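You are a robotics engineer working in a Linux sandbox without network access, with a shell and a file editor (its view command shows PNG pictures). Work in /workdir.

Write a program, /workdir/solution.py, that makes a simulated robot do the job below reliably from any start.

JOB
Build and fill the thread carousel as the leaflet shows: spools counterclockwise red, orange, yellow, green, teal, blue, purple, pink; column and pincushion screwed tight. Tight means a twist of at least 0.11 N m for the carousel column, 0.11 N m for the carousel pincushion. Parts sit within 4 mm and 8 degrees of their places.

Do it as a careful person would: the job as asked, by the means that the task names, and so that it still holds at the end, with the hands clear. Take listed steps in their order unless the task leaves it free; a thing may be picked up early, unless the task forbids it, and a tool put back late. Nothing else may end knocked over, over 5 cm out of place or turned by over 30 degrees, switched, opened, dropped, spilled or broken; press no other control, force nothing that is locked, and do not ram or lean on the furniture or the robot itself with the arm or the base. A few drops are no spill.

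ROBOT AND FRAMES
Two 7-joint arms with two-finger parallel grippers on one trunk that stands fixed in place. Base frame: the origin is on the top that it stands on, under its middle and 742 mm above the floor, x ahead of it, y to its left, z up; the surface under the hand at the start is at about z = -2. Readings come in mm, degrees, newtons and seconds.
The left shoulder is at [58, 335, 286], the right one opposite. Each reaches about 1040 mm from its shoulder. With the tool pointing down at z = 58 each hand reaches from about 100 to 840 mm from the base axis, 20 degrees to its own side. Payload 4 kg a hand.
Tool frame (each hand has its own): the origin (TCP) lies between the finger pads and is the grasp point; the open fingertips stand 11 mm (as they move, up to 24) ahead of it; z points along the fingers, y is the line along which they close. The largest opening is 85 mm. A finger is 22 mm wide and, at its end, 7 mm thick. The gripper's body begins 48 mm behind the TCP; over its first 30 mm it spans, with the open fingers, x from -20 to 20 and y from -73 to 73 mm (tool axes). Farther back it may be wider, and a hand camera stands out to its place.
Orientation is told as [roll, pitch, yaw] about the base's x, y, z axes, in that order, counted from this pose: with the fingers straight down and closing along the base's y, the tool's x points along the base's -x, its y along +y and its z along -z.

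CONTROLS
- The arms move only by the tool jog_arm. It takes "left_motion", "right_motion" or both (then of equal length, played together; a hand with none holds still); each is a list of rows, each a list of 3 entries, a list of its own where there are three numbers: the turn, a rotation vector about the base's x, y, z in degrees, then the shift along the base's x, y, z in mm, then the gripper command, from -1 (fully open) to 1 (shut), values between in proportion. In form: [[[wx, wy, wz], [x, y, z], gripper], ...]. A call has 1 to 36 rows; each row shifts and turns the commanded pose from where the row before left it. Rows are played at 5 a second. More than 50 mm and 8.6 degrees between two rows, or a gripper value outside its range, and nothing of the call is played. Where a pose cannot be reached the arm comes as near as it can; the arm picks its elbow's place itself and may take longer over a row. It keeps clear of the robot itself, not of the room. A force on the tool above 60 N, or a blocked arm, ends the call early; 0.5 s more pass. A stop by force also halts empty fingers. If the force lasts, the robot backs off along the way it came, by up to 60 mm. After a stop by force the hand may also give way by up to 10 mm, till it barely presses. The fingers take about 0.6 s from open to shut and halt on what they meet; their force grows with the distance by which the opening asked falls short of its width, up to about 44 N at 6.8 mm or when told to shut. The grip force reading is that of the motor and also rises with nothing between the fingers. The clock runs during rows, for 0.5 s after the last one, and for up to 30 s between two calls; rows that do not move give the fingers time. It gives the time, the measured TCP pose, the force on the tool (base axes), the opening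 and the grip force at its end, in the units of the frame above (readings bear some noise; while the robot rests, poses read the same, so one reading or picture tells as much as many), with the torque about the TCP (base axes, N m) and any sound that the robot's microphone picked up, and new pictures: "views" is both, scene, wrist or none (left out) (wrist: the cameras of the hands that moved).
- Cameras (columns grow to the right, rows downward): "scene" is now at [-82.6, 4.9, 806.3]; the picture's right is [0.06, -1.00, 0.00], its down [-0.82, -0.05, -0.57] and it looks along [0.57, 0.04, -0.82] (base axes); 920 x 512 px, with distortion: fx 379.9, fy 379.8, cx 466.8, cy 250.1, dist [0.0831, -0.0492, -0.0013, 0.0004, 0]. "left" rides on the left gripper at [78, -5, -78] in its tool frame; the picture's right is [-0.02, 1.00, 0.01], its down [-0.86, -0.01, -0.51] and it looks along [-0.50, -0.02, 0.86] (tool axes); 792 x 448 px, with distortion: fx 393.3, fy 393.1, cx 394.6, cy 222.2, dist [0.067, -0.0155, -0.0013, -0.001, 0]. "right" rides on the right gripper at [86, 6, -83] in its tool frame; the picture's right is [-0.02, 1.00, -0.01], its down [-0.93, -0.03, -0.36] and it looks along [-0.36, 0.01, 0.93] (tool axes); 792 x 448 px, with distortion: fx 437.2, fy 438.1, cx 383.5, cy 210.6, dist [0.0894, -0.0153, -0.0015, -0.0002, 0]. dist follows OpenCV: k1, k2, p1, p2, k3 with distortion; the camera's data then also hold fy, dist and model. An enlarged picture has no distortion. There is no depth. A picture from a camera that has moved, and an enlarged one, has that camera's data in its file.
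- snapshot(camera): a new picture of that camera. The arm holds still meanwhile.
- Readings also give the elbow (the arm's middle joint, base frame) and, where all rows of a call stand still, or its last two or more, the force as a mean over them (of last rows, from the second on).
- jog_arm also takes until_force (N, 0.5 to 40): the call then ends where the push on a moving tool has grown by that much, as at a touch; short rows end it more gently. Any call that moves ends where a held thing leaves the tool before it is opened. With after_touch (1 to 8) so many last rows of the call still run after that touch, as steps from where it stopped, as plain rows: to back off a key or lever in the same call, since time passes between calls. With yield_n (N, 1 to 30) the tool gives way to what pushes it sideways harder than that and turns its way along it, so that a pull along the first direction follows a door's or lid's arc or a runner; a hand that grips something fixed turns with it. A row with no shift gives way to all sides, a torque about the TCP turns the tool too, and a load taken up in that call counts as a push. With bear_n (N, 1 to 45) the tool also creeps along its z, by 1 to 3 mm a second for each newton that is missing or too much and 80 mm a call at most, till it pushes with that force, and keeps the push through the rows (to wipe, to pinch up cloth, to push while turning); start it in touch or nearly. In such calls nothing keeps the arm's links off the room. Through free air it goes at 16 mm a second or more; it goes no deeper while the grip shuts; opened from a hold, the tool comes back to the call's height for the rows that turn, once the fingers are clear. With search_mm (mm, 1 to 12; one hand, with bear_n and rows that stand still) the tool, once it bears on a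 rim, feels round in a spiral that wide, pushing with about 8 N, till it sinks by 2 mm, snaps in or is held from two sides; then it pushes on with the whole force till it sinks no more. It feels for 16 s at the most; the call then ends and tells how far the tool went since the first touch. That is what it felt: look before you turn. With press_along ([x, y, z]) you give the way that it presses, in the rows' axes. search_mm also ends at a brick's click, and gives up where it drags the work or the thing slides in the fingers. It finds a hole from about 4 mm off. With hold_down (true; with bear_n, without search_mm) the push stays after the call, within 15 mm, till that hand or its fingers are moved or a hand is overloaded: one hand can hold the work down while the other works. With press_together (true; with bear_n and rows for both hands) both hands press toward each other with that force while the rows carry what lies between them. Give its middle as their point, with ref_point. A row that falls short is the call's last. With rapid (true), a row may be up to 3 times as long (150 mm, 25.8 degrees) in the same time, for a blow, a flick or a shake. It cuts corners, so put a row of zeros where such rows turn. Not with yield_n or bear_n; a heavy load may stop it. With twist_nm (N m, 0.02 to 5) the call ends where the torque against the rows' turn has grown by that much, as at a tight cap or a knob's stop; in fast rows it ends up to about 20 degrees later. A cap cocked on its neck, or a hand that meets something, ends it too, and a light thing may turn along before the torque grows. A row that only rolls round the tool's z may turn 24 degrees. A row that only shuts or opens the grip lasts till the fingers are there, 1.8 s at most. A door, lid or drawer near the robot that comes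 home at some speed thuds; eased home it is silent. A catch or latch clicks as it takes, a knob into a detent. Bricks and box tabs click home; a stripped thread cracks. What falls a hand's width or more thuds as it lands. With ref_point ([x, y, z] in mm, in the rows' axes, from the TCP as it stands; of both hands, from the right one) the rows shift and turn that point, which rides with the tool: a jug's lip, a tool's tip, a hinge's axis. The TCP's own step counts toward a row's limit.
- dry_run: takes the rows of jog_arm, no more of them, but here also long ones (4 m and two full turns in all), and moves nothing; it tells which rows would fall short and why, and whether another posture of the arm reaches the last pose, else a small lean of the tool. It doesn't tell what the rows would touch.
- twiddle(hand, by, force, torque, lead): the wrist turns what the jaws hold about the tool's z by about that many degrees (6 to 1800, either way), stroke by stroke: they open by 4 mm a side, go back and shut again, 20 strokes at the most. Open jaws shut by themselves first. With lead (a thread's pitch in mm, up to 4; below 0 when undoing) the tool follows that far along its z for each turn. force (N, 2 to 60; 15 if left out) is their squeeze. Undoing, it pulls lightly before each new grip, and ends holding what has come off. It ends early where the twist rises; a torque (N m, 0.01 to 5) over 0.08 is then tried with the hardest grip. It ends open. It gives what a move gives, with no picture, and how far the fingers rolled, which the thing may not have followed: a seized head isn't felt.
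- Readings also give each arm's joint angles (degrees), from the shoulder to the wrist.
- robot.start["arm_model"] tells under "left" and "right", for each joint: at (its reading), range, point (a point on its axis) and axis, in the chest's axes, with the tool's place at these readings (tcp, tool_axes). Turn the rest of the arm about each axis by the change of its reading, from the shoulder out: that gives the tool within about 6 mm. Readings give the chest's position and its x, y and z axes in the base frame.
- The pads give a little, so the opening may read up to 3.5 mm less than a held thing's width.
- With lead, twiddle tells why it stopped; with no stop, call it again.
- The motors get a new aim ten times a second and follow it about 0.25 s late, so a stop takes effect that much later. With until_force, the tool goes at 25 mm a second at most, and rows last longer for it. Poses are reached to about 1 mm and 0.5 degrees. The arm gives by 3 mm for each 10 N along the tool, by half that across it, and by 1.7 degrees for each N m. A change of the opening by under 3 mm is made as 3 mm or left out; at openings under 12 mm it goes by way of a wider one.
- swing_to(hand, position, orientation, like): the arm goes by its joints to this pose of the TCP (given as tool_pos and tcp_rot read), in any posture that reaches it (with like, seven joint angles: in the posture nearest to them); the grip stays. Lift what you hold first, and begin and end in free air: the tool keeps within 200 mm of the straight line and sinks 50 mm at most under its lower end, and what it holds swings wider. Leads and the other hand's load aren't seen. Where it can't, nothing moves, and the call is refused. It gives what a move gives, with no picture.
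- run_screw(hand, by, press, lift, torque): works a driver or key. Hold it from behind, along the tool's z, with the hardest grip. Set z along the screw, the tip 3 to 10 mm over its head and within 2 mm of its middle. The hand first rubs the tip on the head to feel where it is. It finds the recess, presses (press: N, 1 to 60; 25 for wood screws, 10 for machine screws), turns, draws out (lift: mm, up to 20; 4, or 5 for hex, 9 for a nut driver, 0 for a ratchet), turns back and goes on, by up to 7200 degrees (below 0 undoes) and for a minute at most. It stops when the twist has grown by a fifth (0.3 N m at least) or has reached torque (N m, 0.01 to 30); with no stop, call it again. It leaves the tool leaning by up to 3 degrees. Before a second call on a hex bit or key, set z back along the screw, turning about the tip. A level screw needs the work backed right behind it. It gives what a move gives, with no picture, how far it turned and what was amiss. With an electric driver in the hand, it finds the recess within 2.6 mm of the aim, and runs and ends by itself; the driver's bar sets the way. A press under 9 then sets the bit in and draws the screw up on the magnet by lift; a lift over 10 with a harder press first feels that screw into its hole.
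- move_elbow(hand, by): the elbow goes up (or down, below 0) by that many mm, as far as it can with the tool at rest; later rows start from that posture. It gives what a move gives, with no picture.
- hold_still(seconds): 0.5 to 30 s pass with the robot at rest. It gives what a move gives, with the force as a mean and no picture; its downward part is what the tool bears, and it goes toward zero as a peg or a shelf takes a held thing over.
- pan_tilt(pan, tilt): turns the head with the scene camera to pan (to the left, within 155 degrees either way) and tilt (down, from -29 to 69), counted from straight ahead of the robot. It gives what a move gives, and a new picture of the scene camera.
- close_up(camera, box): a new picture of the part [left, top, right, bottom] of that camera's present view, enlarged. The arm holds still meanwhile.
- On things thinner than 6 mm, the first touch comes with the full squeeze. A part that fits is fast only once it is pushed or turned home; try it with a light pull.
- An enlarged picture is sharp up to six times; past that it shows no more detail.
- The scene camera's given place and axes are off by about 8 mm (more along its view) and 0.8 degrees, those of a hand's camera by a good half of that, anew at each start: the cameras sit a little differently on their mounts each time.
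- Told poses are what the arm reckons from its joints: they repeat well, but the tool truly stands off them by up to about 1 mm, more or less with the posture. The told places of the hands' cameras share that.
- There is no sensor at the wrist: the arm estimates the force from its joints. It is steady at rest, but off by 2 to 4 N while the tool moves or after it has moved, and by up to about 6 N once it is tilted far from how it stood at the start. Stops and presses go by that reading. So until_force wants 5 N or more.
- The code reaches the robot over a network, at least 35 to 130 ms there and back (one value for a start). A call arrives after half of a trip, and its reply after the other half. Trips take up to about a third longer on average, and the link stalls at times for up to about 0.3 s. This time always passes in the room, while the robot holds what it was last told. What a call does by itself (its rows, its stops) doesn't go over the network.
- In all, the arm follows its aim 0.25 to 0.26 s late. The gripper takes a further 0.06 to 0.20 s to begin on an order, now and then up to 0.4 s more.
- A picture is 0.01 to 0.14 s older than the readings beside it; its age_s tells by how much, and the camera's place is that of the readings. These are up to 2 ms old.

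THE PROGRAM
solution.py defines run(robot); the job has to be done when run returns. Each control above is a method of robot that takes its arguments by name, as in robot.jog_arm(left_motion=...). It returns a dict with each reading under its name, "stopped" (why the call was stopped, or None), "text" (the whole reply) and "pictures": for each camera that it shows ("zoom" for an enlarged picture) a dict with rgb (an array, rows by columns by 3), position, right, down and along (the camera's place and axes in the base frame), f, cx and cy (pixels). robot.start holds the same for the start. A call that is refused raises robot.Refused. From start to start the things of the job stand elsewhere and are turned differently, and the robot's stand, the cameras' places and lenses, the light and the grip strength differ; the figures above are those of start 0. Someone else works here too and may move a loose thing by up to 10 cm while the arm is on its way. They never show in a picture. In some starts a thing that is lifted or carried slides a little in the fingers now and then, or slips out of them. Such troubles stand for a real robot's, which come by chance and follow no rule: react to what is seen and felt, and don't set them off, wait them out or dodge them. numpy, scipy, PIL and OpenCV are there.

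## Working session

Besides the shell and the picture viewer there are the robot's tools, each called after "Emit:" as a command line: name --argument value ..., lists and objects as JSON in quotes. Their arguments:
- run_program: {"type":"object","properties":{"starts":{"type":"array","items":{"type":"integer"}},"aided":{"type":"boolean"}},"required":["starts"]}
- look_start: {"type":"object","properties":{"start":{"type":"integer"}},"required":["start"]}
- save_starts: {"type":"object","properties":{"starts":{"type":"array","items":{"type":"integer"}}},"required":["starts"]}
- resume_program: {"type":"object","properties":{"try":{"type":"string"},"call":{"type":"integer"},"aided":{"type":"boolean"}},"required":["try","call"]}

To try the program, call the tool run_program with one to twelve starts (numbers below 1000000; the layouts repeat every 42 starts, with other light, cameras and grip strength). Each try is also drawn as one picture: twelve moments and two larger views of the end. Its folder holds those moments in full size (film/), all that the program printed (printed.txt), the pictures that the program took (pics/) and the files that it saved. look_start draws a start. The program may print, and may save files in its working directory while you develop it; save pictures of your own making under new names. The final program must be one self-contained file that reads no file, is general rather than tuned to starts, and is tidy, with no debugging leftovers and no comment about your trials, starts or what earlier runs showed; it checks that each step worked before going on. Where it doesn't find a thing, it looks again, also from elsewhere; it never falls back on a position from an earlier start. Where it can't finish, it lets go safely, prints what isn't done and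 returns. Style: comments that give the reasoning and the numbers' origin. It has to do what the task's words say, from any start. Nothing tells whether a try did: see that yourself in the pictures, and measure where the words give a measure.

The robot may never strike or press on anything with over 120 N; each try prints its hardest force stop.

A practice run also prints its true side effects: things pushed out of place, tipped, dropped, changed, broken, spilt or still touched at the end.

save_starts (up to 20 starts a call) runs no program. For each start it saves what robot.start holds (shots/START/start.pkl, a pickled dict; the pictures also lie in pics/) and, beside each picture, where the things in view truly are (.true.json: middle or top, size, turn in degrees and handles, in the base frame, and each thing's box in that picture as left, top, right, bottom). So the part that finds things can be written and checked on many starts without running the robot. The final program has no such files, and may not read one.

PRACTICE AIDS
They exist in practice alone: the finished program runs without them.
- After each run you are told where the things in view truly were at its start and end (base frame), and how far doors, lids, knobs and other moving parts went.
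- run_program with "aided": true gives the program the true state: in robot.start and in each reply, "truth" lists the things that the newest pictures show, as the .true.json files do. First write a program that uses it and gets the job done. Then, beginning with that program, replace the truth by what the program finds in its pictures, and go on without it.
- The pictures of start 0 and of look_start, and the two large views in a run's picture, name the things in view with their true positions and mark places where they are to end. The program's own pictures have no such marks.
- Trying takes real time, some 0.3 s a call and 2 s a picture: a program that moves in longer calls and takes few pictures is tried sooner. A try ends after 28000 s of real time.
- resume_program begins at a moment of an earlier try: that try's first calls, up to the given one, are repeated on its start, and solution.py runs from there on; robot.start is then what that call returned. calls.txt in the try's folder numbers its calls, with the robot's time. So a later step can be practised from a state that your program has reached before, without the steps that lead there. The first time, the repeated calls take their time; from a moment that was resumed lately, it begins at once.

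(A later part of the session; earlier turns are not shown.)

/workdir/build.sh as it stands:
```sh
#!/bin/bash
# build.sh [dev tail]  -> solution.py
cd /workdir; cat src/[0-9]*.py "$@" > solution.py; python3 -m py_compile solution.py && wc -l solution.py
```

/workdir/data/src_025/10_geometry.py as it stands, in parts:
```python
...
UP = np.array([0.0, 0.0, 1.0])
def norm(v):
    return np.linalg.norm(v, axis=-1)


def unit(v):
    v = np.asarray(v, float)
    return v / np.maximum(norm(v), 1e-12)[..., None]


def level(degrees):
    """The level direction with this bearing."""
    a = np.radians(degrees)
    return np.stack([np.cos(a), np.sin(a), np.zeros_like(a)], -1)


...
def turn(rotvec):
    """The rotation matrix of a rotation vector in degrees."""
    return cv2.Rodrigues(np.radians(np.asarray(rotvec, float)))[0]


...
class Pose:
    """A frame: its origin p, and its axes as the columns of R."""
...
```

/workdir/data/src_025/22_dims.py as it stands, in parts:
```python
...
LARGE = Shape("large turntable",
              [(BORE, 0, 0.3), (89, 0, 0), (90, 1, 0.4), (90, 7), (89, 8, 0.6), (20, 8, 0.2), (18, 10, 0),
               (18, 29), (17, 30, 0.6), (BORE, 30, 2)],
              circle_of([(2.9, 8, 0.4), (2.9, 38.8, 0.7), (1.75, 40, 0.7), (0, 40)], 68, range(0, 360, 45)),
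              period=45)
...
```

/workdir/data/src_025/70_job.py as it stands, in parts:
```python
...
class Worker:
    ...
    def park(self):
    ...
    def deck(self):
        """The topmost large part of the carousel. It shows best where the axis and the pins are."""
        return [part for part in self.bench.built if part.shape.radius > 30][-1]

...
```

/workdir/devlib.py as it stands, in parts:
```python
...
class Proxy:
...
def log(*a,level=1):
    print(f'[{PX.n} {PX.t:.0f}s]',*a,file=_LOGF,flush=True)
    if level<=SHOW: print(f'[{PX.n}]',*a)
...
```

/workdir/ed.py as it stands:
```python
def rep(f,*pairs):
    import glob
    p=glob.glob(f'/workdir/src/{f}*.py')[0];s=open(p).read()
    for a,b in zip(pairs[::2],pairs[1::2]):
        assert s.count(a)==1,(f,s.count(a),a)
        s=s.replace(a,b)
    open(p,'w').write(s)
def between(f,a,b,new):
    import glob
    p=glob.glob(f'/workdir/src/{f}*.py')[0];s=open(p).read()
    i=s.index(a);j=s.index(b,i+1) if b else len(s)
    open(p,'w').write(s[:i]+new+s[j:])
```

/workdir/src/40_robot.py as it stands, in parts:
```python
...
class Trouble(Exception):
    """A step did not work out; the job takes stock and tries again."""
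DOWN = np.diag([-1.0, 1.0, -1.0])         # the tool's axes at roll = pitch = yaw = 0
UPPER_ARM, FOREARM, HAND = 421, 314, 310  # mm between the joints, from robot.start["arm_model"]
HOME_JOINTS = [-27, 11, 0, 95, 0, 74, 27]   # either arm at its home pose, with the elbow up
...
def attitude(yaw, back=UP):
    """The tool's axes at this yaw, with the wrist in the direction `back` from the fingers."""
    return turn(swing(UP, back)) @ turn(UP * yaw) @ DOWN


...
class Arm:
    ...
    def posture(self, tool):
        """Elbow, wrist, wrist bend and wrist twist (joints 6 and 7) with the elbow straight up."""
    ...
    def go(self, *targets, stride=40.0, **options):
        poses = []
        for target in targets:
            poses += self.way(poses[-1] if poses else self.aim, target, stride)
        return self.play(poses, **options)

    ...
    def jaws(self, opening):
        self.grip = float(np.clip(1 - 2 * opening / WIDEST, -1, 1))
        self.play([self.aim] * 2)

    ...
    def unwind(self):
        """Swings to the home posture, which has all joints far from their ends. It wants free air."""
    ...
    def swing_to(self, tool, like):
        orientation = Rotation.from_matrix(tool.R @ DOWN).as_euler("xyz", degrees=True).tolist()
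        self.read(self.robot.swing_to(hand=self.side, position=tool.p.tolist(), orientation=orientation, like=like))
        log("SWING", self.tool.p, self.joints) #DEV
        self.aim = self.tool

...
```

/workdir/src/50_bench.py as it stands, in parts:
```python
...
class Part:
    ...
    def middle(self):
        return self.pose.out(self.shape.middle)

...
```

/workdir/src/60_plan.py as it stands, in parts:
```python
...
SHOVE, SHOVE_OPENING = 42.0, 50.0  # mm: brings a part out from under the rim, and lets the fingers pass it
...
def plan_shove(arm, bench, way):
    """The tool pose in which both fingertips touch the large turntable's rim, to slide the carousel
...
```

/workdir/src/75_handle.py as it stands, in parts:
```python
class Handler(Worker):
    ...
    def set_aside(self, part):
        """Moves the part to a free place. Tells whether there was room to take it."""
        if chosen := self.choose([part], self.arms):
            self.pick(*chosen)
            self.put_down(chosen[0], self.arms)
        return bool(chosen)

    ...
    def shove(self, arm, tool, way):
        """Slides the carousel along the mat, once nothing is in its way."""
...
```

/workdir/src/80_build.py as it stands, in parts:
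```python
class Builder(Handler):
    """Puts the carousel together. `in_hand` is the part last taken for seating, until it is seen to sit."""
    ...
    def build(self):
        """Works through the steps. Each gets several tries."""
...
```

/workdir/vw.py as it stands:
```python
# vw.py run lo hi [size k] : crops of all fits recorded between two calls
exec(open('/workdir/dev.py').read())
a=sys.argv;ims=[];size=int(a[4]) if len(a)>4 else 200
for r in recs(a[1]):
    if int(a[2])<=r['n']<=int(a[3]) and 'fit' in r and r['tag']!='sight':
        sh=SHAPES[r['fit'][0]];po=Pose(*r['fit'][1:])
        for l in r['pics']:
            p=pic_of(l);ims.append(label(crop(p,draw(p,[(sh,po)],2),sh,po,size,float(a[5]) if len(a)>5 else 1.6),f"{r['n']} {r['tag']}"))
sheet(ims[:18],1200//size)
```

Emit:
run_program --starts '[48,49]' --aided true

```text
start 48: the program ran to its end; ended at 237 s after 118 calls; force stops 0; side effects: none; picture: runs/026_start48/film.png
truly, at the start (base frame, mm): carousel base middle [446.0, -5.0, 42.0], turned -79.0 degrees; bearing ring middle [652.0, -308.0, 11.0], turned 154.0 degrees; large turntable middle [447.0, -322.0, 25.0], turned 81.0 degrees; carousel spool middle [598.0, 129.0, 27.0], turned 90.0 degrees; carousel spool middle [512.0, 135.0, 27.0], turned 142.0 degrees; carousel spool middle [604.0, 322.0, 27.0], turned 73.0 degrees; carousel spool middle [462.0, 159.0, 27.0], turned -176.0 degrees; carousel spool middle [626.0, 34.0, 27.0], turned -60.0 degrees; carousel spool middle [575.0, 185.0, 27.0], turned -161.0 degrees; carousel spool middle [506.0, 189.0, 27.0], turned -135.0 degrees; carousel spool middle [547.0, 283.0, 27.0], turned 112.0 degrees; small turntable middle [383.0, 299.0, 19.0],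 turned 38.0 degrees; carousel bobbin middle [440.0, 98.0, 11.0], turned 155.0 degrees; carousel thimble middle [612.0, -40.0, 16.0], turned 3.0 degrees; carousel bobbin middle [490.0, -180.0, 11.0], turned 144.0 degrees; carousel thimble middle [465.0, 360.0, 16.0], turned 173.0 degrees
truly, at the end (base frame, mm): carousel base middle [446.0, -5.0, 42.0], turned -79.0 degrees; bearing ring middle [446.0, -5.0, 31.0], turned -166.0 degrees; large turntable middle [448.0, -324.0, 25.0], turned 77.0 degrees; carousel spool middle [598.0, 129.0, 27.0], turned 90.0 degrees; carousel spool middle [512.0, 135.0, 27.0], turned 142.0 degrees; carousel spool middle [604.0, 322.0, 27.0], turned 73.0 degrees; carousel spool middle [462.0, 159.0, 27.0], turned -176.0 degrees; carousel spool middle [626.0, 34.0, 27.0], turned -60.0 degrees; carousel spool middle [575.0, 185.0, 27.0], turned -161.0 degrees; carousel spool middle [506.0, 189.0, 27.0], turned -135.0 degrees; carousel spool middle [547.0, 283.0, 27.0], turned 112.0 degrees; small turntable middle [383.0, 299.0, 19.0], turned 38.0 degrees; carousel bobbin middle [622.0, -180.0, 11.0], turned 135.0 degrees; carousel thimble middle [612.0, -40.0, 16.0], turned 3.0 degrees; carousel bobbin middle [490.0, -180.0, 11.0], turned 144.0 degrees; carousel thimble middle [465.0, 360.0, 16.0], turned 173.0 degrees
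[66] flipped [  0.3   7.5   1.9 106.8  -5.5  15.6   6.2]
[67] home [-17.6  10.6  11.1  96.   -2.1  73.6  29.2] [399.5 500.  300.7]
[68] unwound [-25.5  10.8   1.5  95.9  -0.2  73.4  27. ]
[70] flipped [  2.3   7.6   3.9 106.6  -5.6  15.7   6.2]
[71] home [-16.6  10.5  12.8  96.5  -2.8  73.2  29.7] [ 399.3 -500.1  298.9]
[72] unwound [-24.6  10.6   2.9  96.   -0.9  73.3  27.5]
[118] slip_on(arm, index)
  File "solution.py", line 1773, in slip_on
    self.travel(arm, tool.shifted(UP * (entry + 12)))
    ~~~~~~~~~~~^^^^^^^^^^^^^^^^^^^^^^^^^^^^^^^^^^^^^^
  File "solution.py", line 1366, in travel
    arm.move(*plan_route(arm, target, self.bench))
    ~~~~~~~~^^^^^^^^^^^^^^^^^^^^^^^^^^^^^^^^^^^^^^
  File "solution.py", line 708, in move
    arrived = self.go(*targets, targets[-1], stride=stride)
  File "solution.py", line 704, in go
    return self.play(poses, **options)
           ~~~~~~~~~^^^^^^^^^^^^^^^^^^
  File "solution.py", line 693, in play
    raise Trouble(f"the {lost} slipped out of the fingers")
<run_path>.Trouble: the large turntable slipped out of the fingers

start 49: the program ran to its end; ended at 270 s after 134 calls; force stops 0; side effects: none; picture: runs/026_start49/film.png
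truly, at the start (base frame, mm): carousel base middle [477.0, 79.0, 42.0], turned 92.0 degrees; bearing ring middle [596.0, -284.0, 10.0], turned 7.0 degrees; large turntable middle [412.0, -236.0, 24.0], turned 139.0 degrees; carousel spool middle [483.0, 336.0, 26.0], turned 58.0 degrees; carousel spool middle [514.0, 432.0, 26.0], turned 64.0 degrees; carousel spool middle [341.0, 292.0, 26.0], turned -90.0 degrees; carousel spool middle [619.0, 51.0, 26.0], turned 75.0 degrees; carousel spool middle [569.0, 274.0, 26.0], turned 30.0 degrees; carousel spool middle [487.0, 277.0, 26.0], turned 54.0 degrees; carousel spool middle [454.0, 237.0, 26.0], turned 62.0 degrees; carousel spool middle [520.0, 217.0, 26.0], turned 109.0 degrees; small turntable middle [365.0, 367.0, 18.0], turned 46.0 degrees; carousel bobbin middle [500.0, -55.0, 10.0], turned 138.0 degrees; carousel thimble middle [624.0, 95.0, 15.0], turned 113.0 degrees; carousel bobbin middle [404.0, -105.0, 10.0], turned -6.0 degrees; carousel thimble middle [452.0, 186.0, 15.0], turned -152.0 degrees
truly, at the end (base frame, mm): carousel base middle [477.0, 79.0, 42.0], turned 92.0 degrees; bearing ring middle [477.0, 79.0, 30.0], turned 48.0 degrees; large turntable middle [413.0, -236.0, 24.0], turned 139.0 degrees; carousel spool middle [483.0, 336.0, 26.0], turned 58.0 degrees; carousel spool middle [514.0, 432.0, 26.0], turned 64.0 degrees; carousel spool middle [341.0, 292.0, 26.0], turned -90.0 degrees; carousel spool middle [619.0, 51.0, 26.0], turned 75.0 degrees; carousel spool middle [569.0, 274.0, 26.0], turned 30.0 degrees; carousel spool middle [487.0, 277.0, 26.0], turned 54.0 degrees; carousel spool middle [454.0, 237.0, 26.0], turned 62.0 degrees; carousel spool middle [520.0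, 217.0, 26.0], turned 109.0 degrees; small turntable middle [365.0, 367.0, 18.0], turned 46.0 degrees; carousel bobbin middle [479.0, -110.0, 10.0], turned 138.0 degrees; carousel thimble middle [624.0, 95.0, 15.0], turned 113.0 degrees; carousel bobbin middle [404.0, -105.0, 10.0], turned -6.0 degrees; carousel thimble middle [536.0, -138.0, 15.0], turned 168.0 degrees
[67] flipped [  0.3   7.2   1.6 107.2  -4.7  15.4   5.3]
[68] home [-17.7  10.6  10.9  96.   -1.8  73.5  28.9] [400.1 500.9 300.4]
[69] unwound [-26.1  10.9   0.8  95.6  -0.2  73.7  27. ]
[71] flipped [  1.    7.9   2.4 106.2  -5.3  15.6   5.7]
[72] home [-17.4  10.5  11.3  96.4  -2.2  73.3  29.1] [ 399.3 -499.5  299.3]
[73] unwound [-25.8  10.7   1.3  95.9  -0.2  73.3  27. ]
[134] slip_on(arm, index)
  File "solution.py", line 1773, in slip_on
    self.travel(arm, tool.shifted(UP * (entry + 12)))
    ~~~~~~~~~~~^^^^^^^^^^^^^^^^^^^^^^^^^^^^^^^^^^^^^^
  File "solution.py", line 1366, in travel
    arm.move(*plan_route(arm, target, self.bench))
    ~~~~~~~~^^^^^^^^^^^^^^^^^^^^^^^^^^^^^^^^^^^^^^
  File "solution.py", line 708, in move
    arrived = self.go(*targets, targets[-1], stride=stride)
  File "solution.py", line 704, in go
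    return self.play(poses, **options)
           ~~~~~~~~~^^^^^^^^^^^^^^^^^^
  File "solution.py", line 693, in play
    raise Trouble(f"the {lost} slipped out of the fingers")
<run_path>.Trouble: the large turntable slipped out of the fingers
```

```bash
cd /workdir && for s in 48 49; do grep -B1 -A4 "pick large" runs/026_start$s/log.txt | cut -c1-200; tail -4 runs/026_start$s/calls.txt; done; grep -h -A2 "pick large" runs/02[035]_start*/log.txt | grep -E "grip|slipped" | awk '{printf "%s ",$4}'; grep -B5 "large turntable slipped" runs/025_start47/log.txt | cut -c1-150
```

```text
[111 223s]    sight base 0.63 pins 0.65 shift [-0.4 -0.  -0.1] spin -0.0 tilt 0.2
[114 230s] pick large turntable right cost 1.0 open 50 score 0.53 moved [0.3 0.1 0.2]
[116 234s]    grip 33.9 at [-0.  -0.2 -0.4] F [-1.5  1.1 -0.1]
[118 237s]    ! jog_arm stopped in row 4 (right hand): the held thing left the tool; the commanded pose is now the measured one
[118 237s] slip_on(arm, index)
  File "solution.py", line 1773, in slip_on
115 232.5 s jog_arm
116 233.9 s jog_arm
117 235.4 s jog_arm
118 236.9 s jog_arm
[127 256s]    sight base 0.66 pins 0.70 shift [ 0.4 -0.1 -0.3] spin -0.0 tilt 0.2
[130 263s] pick large turntable right cost 1.3 open 50 score 0.61 moved [-0.3 -0.  -0. ]
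[132 267s]    grip 36.0 at [0.5 0.6 0.5] F [0.8 2.  0.5]
[134 270s]    ! jog_arm stopped in row 4 (right hand): the held thing left the tool; the commanded pose is now the measured one
[134 270s] slip_on(arm, index)
  File "solution.py", line 1773, in slip_on
131 265.8 s jog_arm
132 267.2 s jog_arm
133 268.8 s jog_arm
134 270.3 s jog_arm
35.6 34.3 35.6 34.3 34.4 35.8 35.4 35.6 35.5 35.5 35.6 34.3 34.3 34.4 35.3 36.1 34.9 35.2 36.1 35.6 35.6 35.2 34.8 34.3 35.7 35.7 34.3 35.6 34.3 34.1 34.0 35.2 36.0 35.6 [180 404s] inspect large turntable 0.57 moved [0.2 0.1 0.2] tilt 0
[184 414s]    sight base 0.61 pins 0.63 shift [ 0.1 -0.   0. ] spin -0.0 tilt 0.2
[187 419s] pick large turntable right cost 0.7 open 50 score 0.59 moved [ 0.  -0.2 -0. ]
[189 424s]    grip 35.7 at [-0.3 -0.1  0. ] F [ 1.8  1.5 -1.3]
[190 425s]    ! jog_arm stopped in row 5 (right hand): the held thing left the tool; the commanded pose is now the measured one
[190 425s] TROUBLE the large turntable slipped out of the fingers
```

View /workdir/runs/026_start48/film.png

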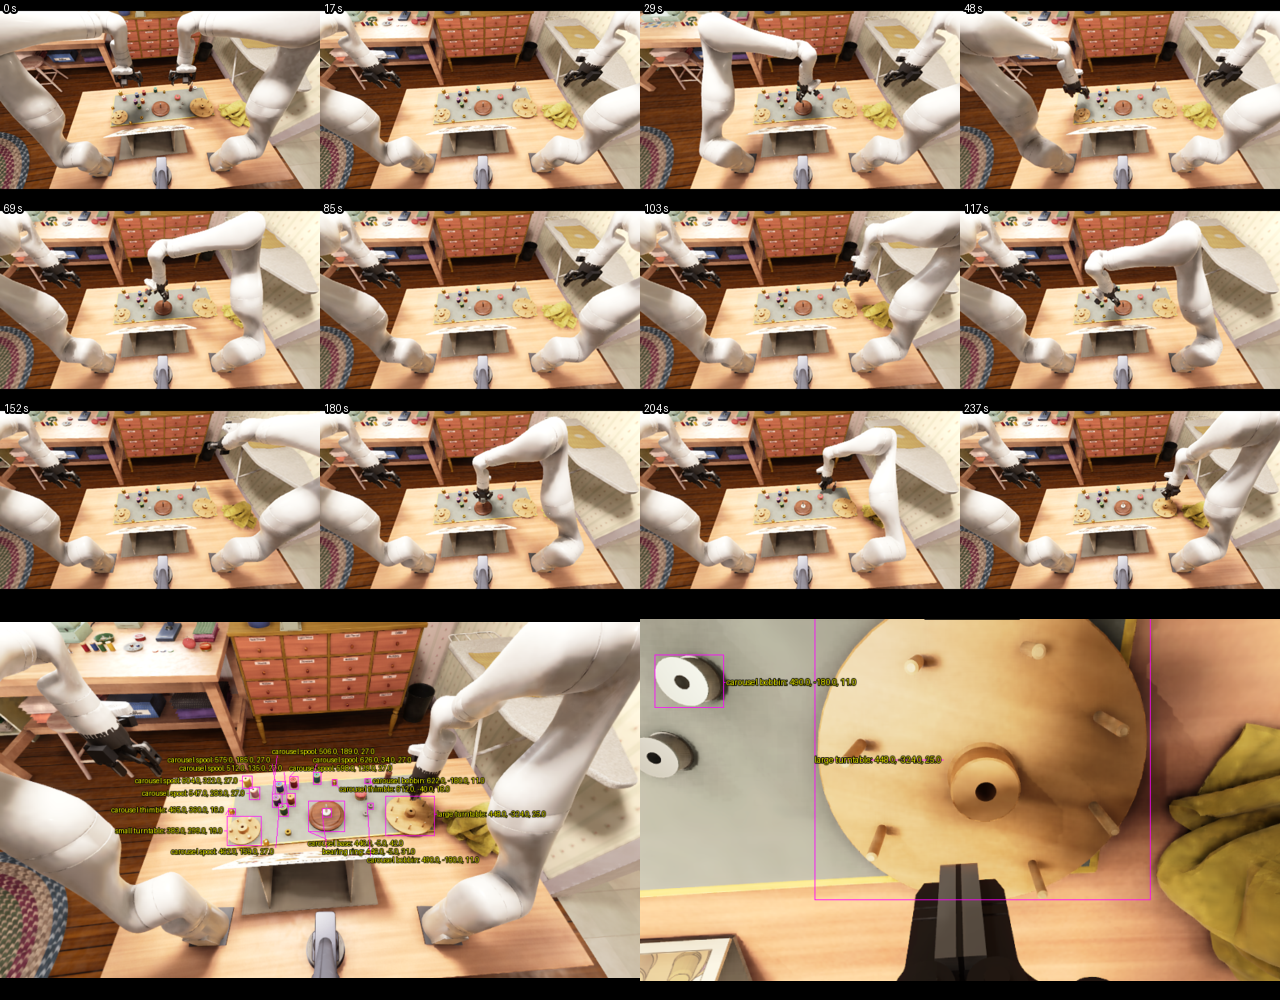

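```bash
cd /workdir && cat > tail_x.py <<'E'
def run(robot):
    global PX
    cv2.setNumThreads(1)
    PX=Proxy(robot);job=Builder(PX)
    do_step=Builder.do_step
    def step(self,index):
        if index<2: return do_step(self,index)
        way=level(-90*np.sign(job.deck.middle[1]));p0=job.deck.middle
        for k in range(8):
            for arm in job.arms:
                if tool:=plan_shove(arm,job.bench,way): job.shove(arm,tool,way);break
            log('deck',job.deck.middle-p0,level=0)
            if norm(job.deck.middle-p0)>70: break
        job.park()
        for arm in job.arms:
          try:
            wrist=arm.shoulder+[340,0,290]
            elbow=arm.posture(Pose(wrist-UP*HAND,DOWN))[0];fore=unit(wrist-elbow)
            def at(up,side):
                z=turn(UP*side)@turn([0,-up,0])@fore;return Pose(wrist+HAND*z,attitude(180,-z))
            arm.swing_to(at(-15,0),HOME_JOINTS)
            for u,s in ((-8,8),(-3,10),(-1,5),(0,0),(0,-5),(-1,-10),(-3,-20),(-10,-20),(-25,-10)):
                arm.go(at(u,s));log(u,s,arm.joints,level=1)
            arm.go(arm.home);log('home',arm.joints,arm.tool.p,level=0)
            arm.unwind();log('unwound',arm.joints,level=0)
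          except robot.Refused as e: log('refused',e,level=0)
        raise SystemExit
    Builder.do_step=step
    try: job.build()
    except SystemExit: pass
    except BaseException: log(traceback.format_exc()[-400:],level=0)
E
./build.sh devlib.py tail_x.py
```

```text
2024 solution.py
```

Emit:
run_program --starts '[48,49]' --aided true

```text
start 48: the program ran to its end; ended at 420 s after 248 calls; force stops 0; side effects: none; picture: runs/027_start48/film.png
truly, at the start (base frame, mm): carousel base middle [446.0, -5.0, 42.0], turned -79.0 degrees; bearing ring middle [652.0, -308.0, 11.0], turned 154.0 degrees; large turntable middle [447.0, -322.0, 25.0], turned 81.0 degrees; carousel spool middle [598.0, 129.0, 27.0], turned 90.0 degrees; carousel spool middle [512.0, 135.0, 27.0], turned 142.0 degrees; carousel spool middle [604.0, 322.0, 27.0], turned 73.0 degrees; carousel spool middle [462.0, 159.0, 27.0], turned -176.0 degrees; carousel spool middle [626.0, 34.0, 27.0], turned -60.0 degrees; carousel spool middle [575.0, 185.0, 27.0], turned -161.0 degrees; carousel spool middle [506.0, 189.0, 27.0], turned -135.0 degrees; carousel spool middle [547.0, 283.0, 27.0], turned 112.0 degrees; small turntable middle [383.0, 299.0, 19.0], turned 38.0 degrees; carousel bobbin middle [440.0, 98.0, 11.0], turned 155.0 degrees; carousel thimble middle [612.0, -40.0, 16.0], turned 3.0 degrees; carousel bobbin middle [490.0, -180.0, 11.0], turned 144.0 degrees; carousel thimble middle [465.0, 360.0, 16.0], turned 173.0 degrees
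truly, at the end (base frame, mm): carousel base middle [446.0, -5.0, 42.0], turned -79.0 degrees; bearing ring middle [446.0, -5.0, 31.0], turned -166.0 degrees; large turntable middle [446.0, -5.0, 57.0], turned 112.0 degrees; carousel spool middle [598.0, 129.0, 27.0], turned 90.0 degrees; carousel spool middle [512.0, 135.0, 27.0], turned 142.0 degrees; carousel spool middle [604.0, 322.0, 27.0], turned 73.0 degrees; carousel spool middle [421.0, 178.0, 27.0], turned -176.0 degrees; carousel spool middle [626.0, 34.0, 27.0], turned -60.0 degrees; carousel spool middle [575.0, 185.0, 27.0], turned -161.0 degrees; carousel spool middle [506.0, 189.0, 27.0], turned -135.0 degrees; carousel spool middle [547.0, 283.0, 27.0], turned 112.0 degrees; small turntable middle [383.0, 299.0, 19.0], turned 38.0 degrees; carousel bobbin middle [622.0, -180.0, 11.0], turned 136.0 degrees; carousel thimble middle [612.0, -40.0, 16.0], turned 3.0 degrees; carousel bobbin middle [490.0, -180.0, 11.0], turned 144.0 degrees; carousel thimble middle [465.0, 360.0, 16.0], turned 173.0 degrees
[130] deck [0. 0. 0.]
[143] deck [0. 0. 0.]
[156] deck [0. 0. 0.]
[169] deck [0. 0. 0.]
[182] deck [0. 0. 0.]
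[195] deck [0. 0. 0.]
[208] deck [0. 0. 0.]
[221] deck [0. 0. 0.]
[233] home [  -7.1   10.8   24.1   96.5  175.3  -73.5 -147.8] [399.5 500.5 300. ]
[236] unwound [-27.   10.6  -0.3  95.9   0.2  73.2  26.4]
[247] home [ 2.1 11.7 35.6 96.5 -7.  74.2 34.7] [ 399.8 -500.9  300.3]
[248] unwound [-24.   10.9   3.2  95.7  -0.5  73.6  27.3]

start 49: the program ran to its end; ended at 597 s after 310 calls; force stops 0; side effects: none; picture: runs/027_start49/film.png
truly, at the start (base frame, mm): carousel base middle [477.0, 79.0, 42.0], turned 92.0 degrees; bearing ring middle [596.0, -284.0, 10.0], turned 7.0 degrees; large turntable middle [412.0, -236.0, 24.0], turned 139.0 degrees; carousel spool middle [483.0, 336.0, 26.0], turned 58.0 degrees; carousel spool middle [514.0, 432.0, 26.0], turned 64.0 degrees; carousel spool middle [341.0, 292.0, 26.0], turned -90.0 degrees; carousel spool middle [619.0, 51.0, 26.0], turned 75.0 degrees; carousel spool middle [569.0, 274.0, 26.0], turned 30.0 degrees; carousel spool middle [487.0, 277.0, 26.0], turned 54.0 degrees; carousel spool middle [454.0, 237.0, 26.0], turned 62.0 degrees; carousel spool middle [520.0, 217.0, 26.0], turned 109.0 degrees; small turntable middle [365.0, 367.0, 18.0], turned 46.0 degrees; carousel bobbin middle [500.0, -55.0, 10.0], turned 138.0 degrees; carousel thimble middle [624.0, 95.0, 15.0], turned 113.0 degrees; carousel bobbin middle [404.0, -105.0, 10.0], turned -6.0 degrees; carousel thimble middle [452.0, 186.0, 15.0], turned -152.0 degrees
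truly, at the end (base frame, mm): carousel base middle [479.0, -25.0, 42.0], turned 92.0 degrees; large turntable middle [479.0, -25.0, 56.0], turned 170.0 degrees; carousel spool middle [483.0, 336.0, 26.0], turned 58.0 degrees; carousel spool middle [514.0, 432.0, 26.0], turned 64.0 degrees; carousel spool middle [341.0, 292.0, 26.0], turned -90.0 degrees; carousel spool middle [451.0, -186.0, 26.0], turned 55.0 degrees; carousel spool middle [569.0, 273.0, 26.0], turned 30.0 degrees; carousel spool middle [487.0, 277.0, 26.0], turned 54.0 degrees; carousel spool middle [454.0, 237.0, 26.0], turned 62.0 degrees; carousel spool middle [520.0, 217.0, 26.0], turned 109.0 degrees; small turntable middle [365.0, 366.0, 18.0], turned 46.0 degrees; carousel bobbin middle [505.0, -258.0, 10.0], turned 111.0 degrees; carousel thimble middle [624.0, 95.0, 15.0], turned 113.0 degrees; carousel bobbin middle [361.0, -138.0, 10.0], turned -12.0 degrees; carousel thimble middle [536.0, -168.0, 15.0], turned -172.0 degrees; carousel bobbin middle [622.0, -123.0, 10.0], turned 124.0 degrees
[148] deck [0. 0. 0.]
[161] deck [0. 0. 0.]
[169] deck [ -1.1 -34.5   2.4]
[184] deck [ -1.1 -34.5   2.4]
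[197] deck [ -1.1 -34.5   2.4]
[241] deck [0. 0. 0.]
[249] deck [  0.5 -34.    1.7]
[262] deck [  0.5 -34.    1.7]
[275] deck [  0.5 -34.    1.7]
[282] deck [  1.4 -70.7   1.7]
[294] home [-79.4  37.9 -90.7  94.2  37.7  87.  -13.6] [399.5 499.9 300. ]
[295] unwound [-26.9  10.8  -0.1  95.8   0.   73.4  26.8]
[307] home [ -52.7   13.4  -32.8   95.1 -172.3  -73.8 -161.3] [ 399.2 -500.4  299.3]
[310] unwound [-28.   10.9  -1.7  95.7   0.5  73.5  26.2]
```

```bash
cd /workdir && for s in 48 49; do grep -E "TROUBLE|SHOVE|put down|!|pick large" runs/027_start$s/log.txt | cut -c1-170; echo; done
```

```text
[91 178s] put down bobbin at [ 622.1 -179.2    5. ] tilt 0 tool [-0.  0. -1.]
[104 206s] pick large turntable right cost 1.0 open 50 score 0.55 moved [0.3 0.1 0.2]
[126 240s] put down green spool at [421.2 178.4   5.1] tilt 0 tool [ 0. -0. -1.]
[139 257s] put down green spool at [421.2 178.4   5.1] tilt 0 tool [ 0.  0. -1.]
[152 275s] put down green spool at [421.2 178.4   5.1] tilt 0 tool [ 0.  0. -1.]
[165 291s] put down green spool at [421.2 178.4   5.1] tilt 0 tool [ 0.  0. -1.]
[178 309s] put down green spool at [421.2 178.4   5.1] tilt 0 tool [-0.  0. -1.]
[191 325s] put down green spool at [421.2 178.4   5.1] tilt 0 tool [ 0.  0. -1.]
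[204 342s] put down green spool at [421.2 178.4   5.1] tilt 0 tool [ 0.  0. -1.]
[217 358s] put down green spool at [421.2 178.4   5.1] tilt 0 tool [ 0.  0. -1.]

[94 191s] put down thimble at [ 535.8 -138.9    3.9] tilt 0 tool [-0. -0. -1.]
[107 211s] put down bobbin at [ 478.8 -110.2    3.9] tilt 0 tool [-0. -0. -1.]
[120 236s] pick large turntable right cost 1.3 open 50 score 0.59 moved [-0.1 -0.1  0.1]
[144 275s] put down green spool at [ 451.7 -186.8    4. ] tilt 0 tool [-0.  0. -1.]
[157 296s] put down thimble at [ 418.3 -282.7    3.9] tilt 0 tool [-0. -0. -1.]
[166 320s] SHOVE [  0.  -36.3   0. ] F [-0.3  7.4  1.5]
[180 343s] put down pincushion at [587.1 371.6   3.9] tilt 0 tool [-0.  0. -1.]
[193 367s] put down bobbin at [ 361.  -108.2    4.1] tilt 0 tool [-0.  0. -1.]
[199 376s] TROUBLE the bobbin is not where it was
[237 439s] put down bobbin at [ 505.8 -257.7    3.9] tilt 0 tool [-0. -0. -1.]
[246 462s] SHOVE [  0.  -36.3   0. ] F [-1.9  9.   0.2]
[258 481s] put down thimble at [ 535.3 -168.     3.9] tilt 0 tool [-0. -0. -1.]
[271 499s] put down bobbin at [ 360.5 -137.6    4.3] tilt 0 tool [-0.  0. -1.]
[279 517s] SHOVE [  0.  -38.8   0. ] F [-2.   7.4 -0.4]
[302 572s]    ! jog_arm right hand out of reach, approached as far as the arm can: row 31 (row 31: joint 5, 7 at its end (1 is at the shoulder); short by 2.0 mm and 4.0 d
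[303 573s]    ! jog_arm right hand out of reach, approached as far as the arm can: row 2 (row 2: joint 5, 7 at its end (1 is at the shoulder); short by 11.0 mm and 4.0 de
[304 574s]    ! jog_arm right hand out of reach, approached as far as the arm can: row 3 (row 3: joint 5, 7 at its end (1 is at the shoulder); short by 17.0 mm and 4.0 de
[305 575s]    ! jog_arm right hand out of reach, approached as far as the arm can: row 3 (row 3: joint 5, 7 at its end (1 is at the shoulder); short by 19.0 mm and 4.0 de
[306 576s]    ! jog_arm right hand out of reach, approached as far as the arm can: row 3 (row 3: joint 5, 7 at its end (1 is at the shoulder); short by 25.0 mm and 5.0 de
```

```bash
cd /workdir && grep -E "^\[(19[3-9]|20[0-2])" runs/027_start49/log.txt | cut -c1-170; OMP_NUM_THREADS=1 python3 vw.py 027_start49 185 236 200 3
```

```text
[193 367s]    gauge 0.67 foot [ 2.2  0.2 24.7] change [ 1.8  0.3 -1.8] lean [0.2 0.3]
[193 367s] put down bobbin at [ 361.  -108.2    4.1] tilt 0 tool [-0.  0. -1.]
[195 370s]    at [0.4 0.1 1.7] F [-1.5  2.2  3.8] joints [56.7 48.   2.4 88.3 -2.7 43.9 -5.8]
[197 374s] deck [ -1.1 -34.5   2.4]
[199 376s] inspect bobbin 0.08 moved [-5.2 -0.5 -1.2] tilt 0
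[199 376s] TROUBLE the bobbin is not where it was
[199 376s] checkpoint trouble
[202 384s]    sight large turntable 0.60 pins 0.48 shift [ 1.8  0.7 -2.1] spin -0.4 tilt 0.2
```

View /workdir/pics/m.png

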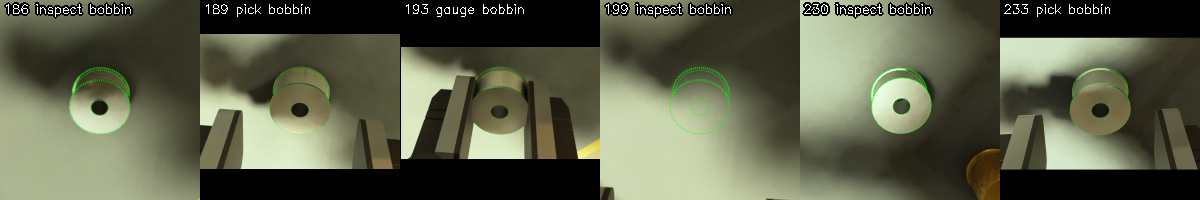

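```bash
cd /workdir && python3 - <<'E'
from ed import *
between('75','        there = self.deck.middle + way * SHOVE','        arm.jaws(SHOVE_OPENING)','''        there = self.deck.middle + way * SHOVE
        for part in self.bench.loose:
            if (part.middle - there) @ way > 0 and norm((part.skin - there)[:, :2]).min() < LARGE.radius + 22:
                if not self.set_aside(part):
                    raise Trouble(f"the {part} is in the carousel's way")
                return
''')
E
./build.sh devlib.py tail_drop.py
```

```text
2020 solution.py
```

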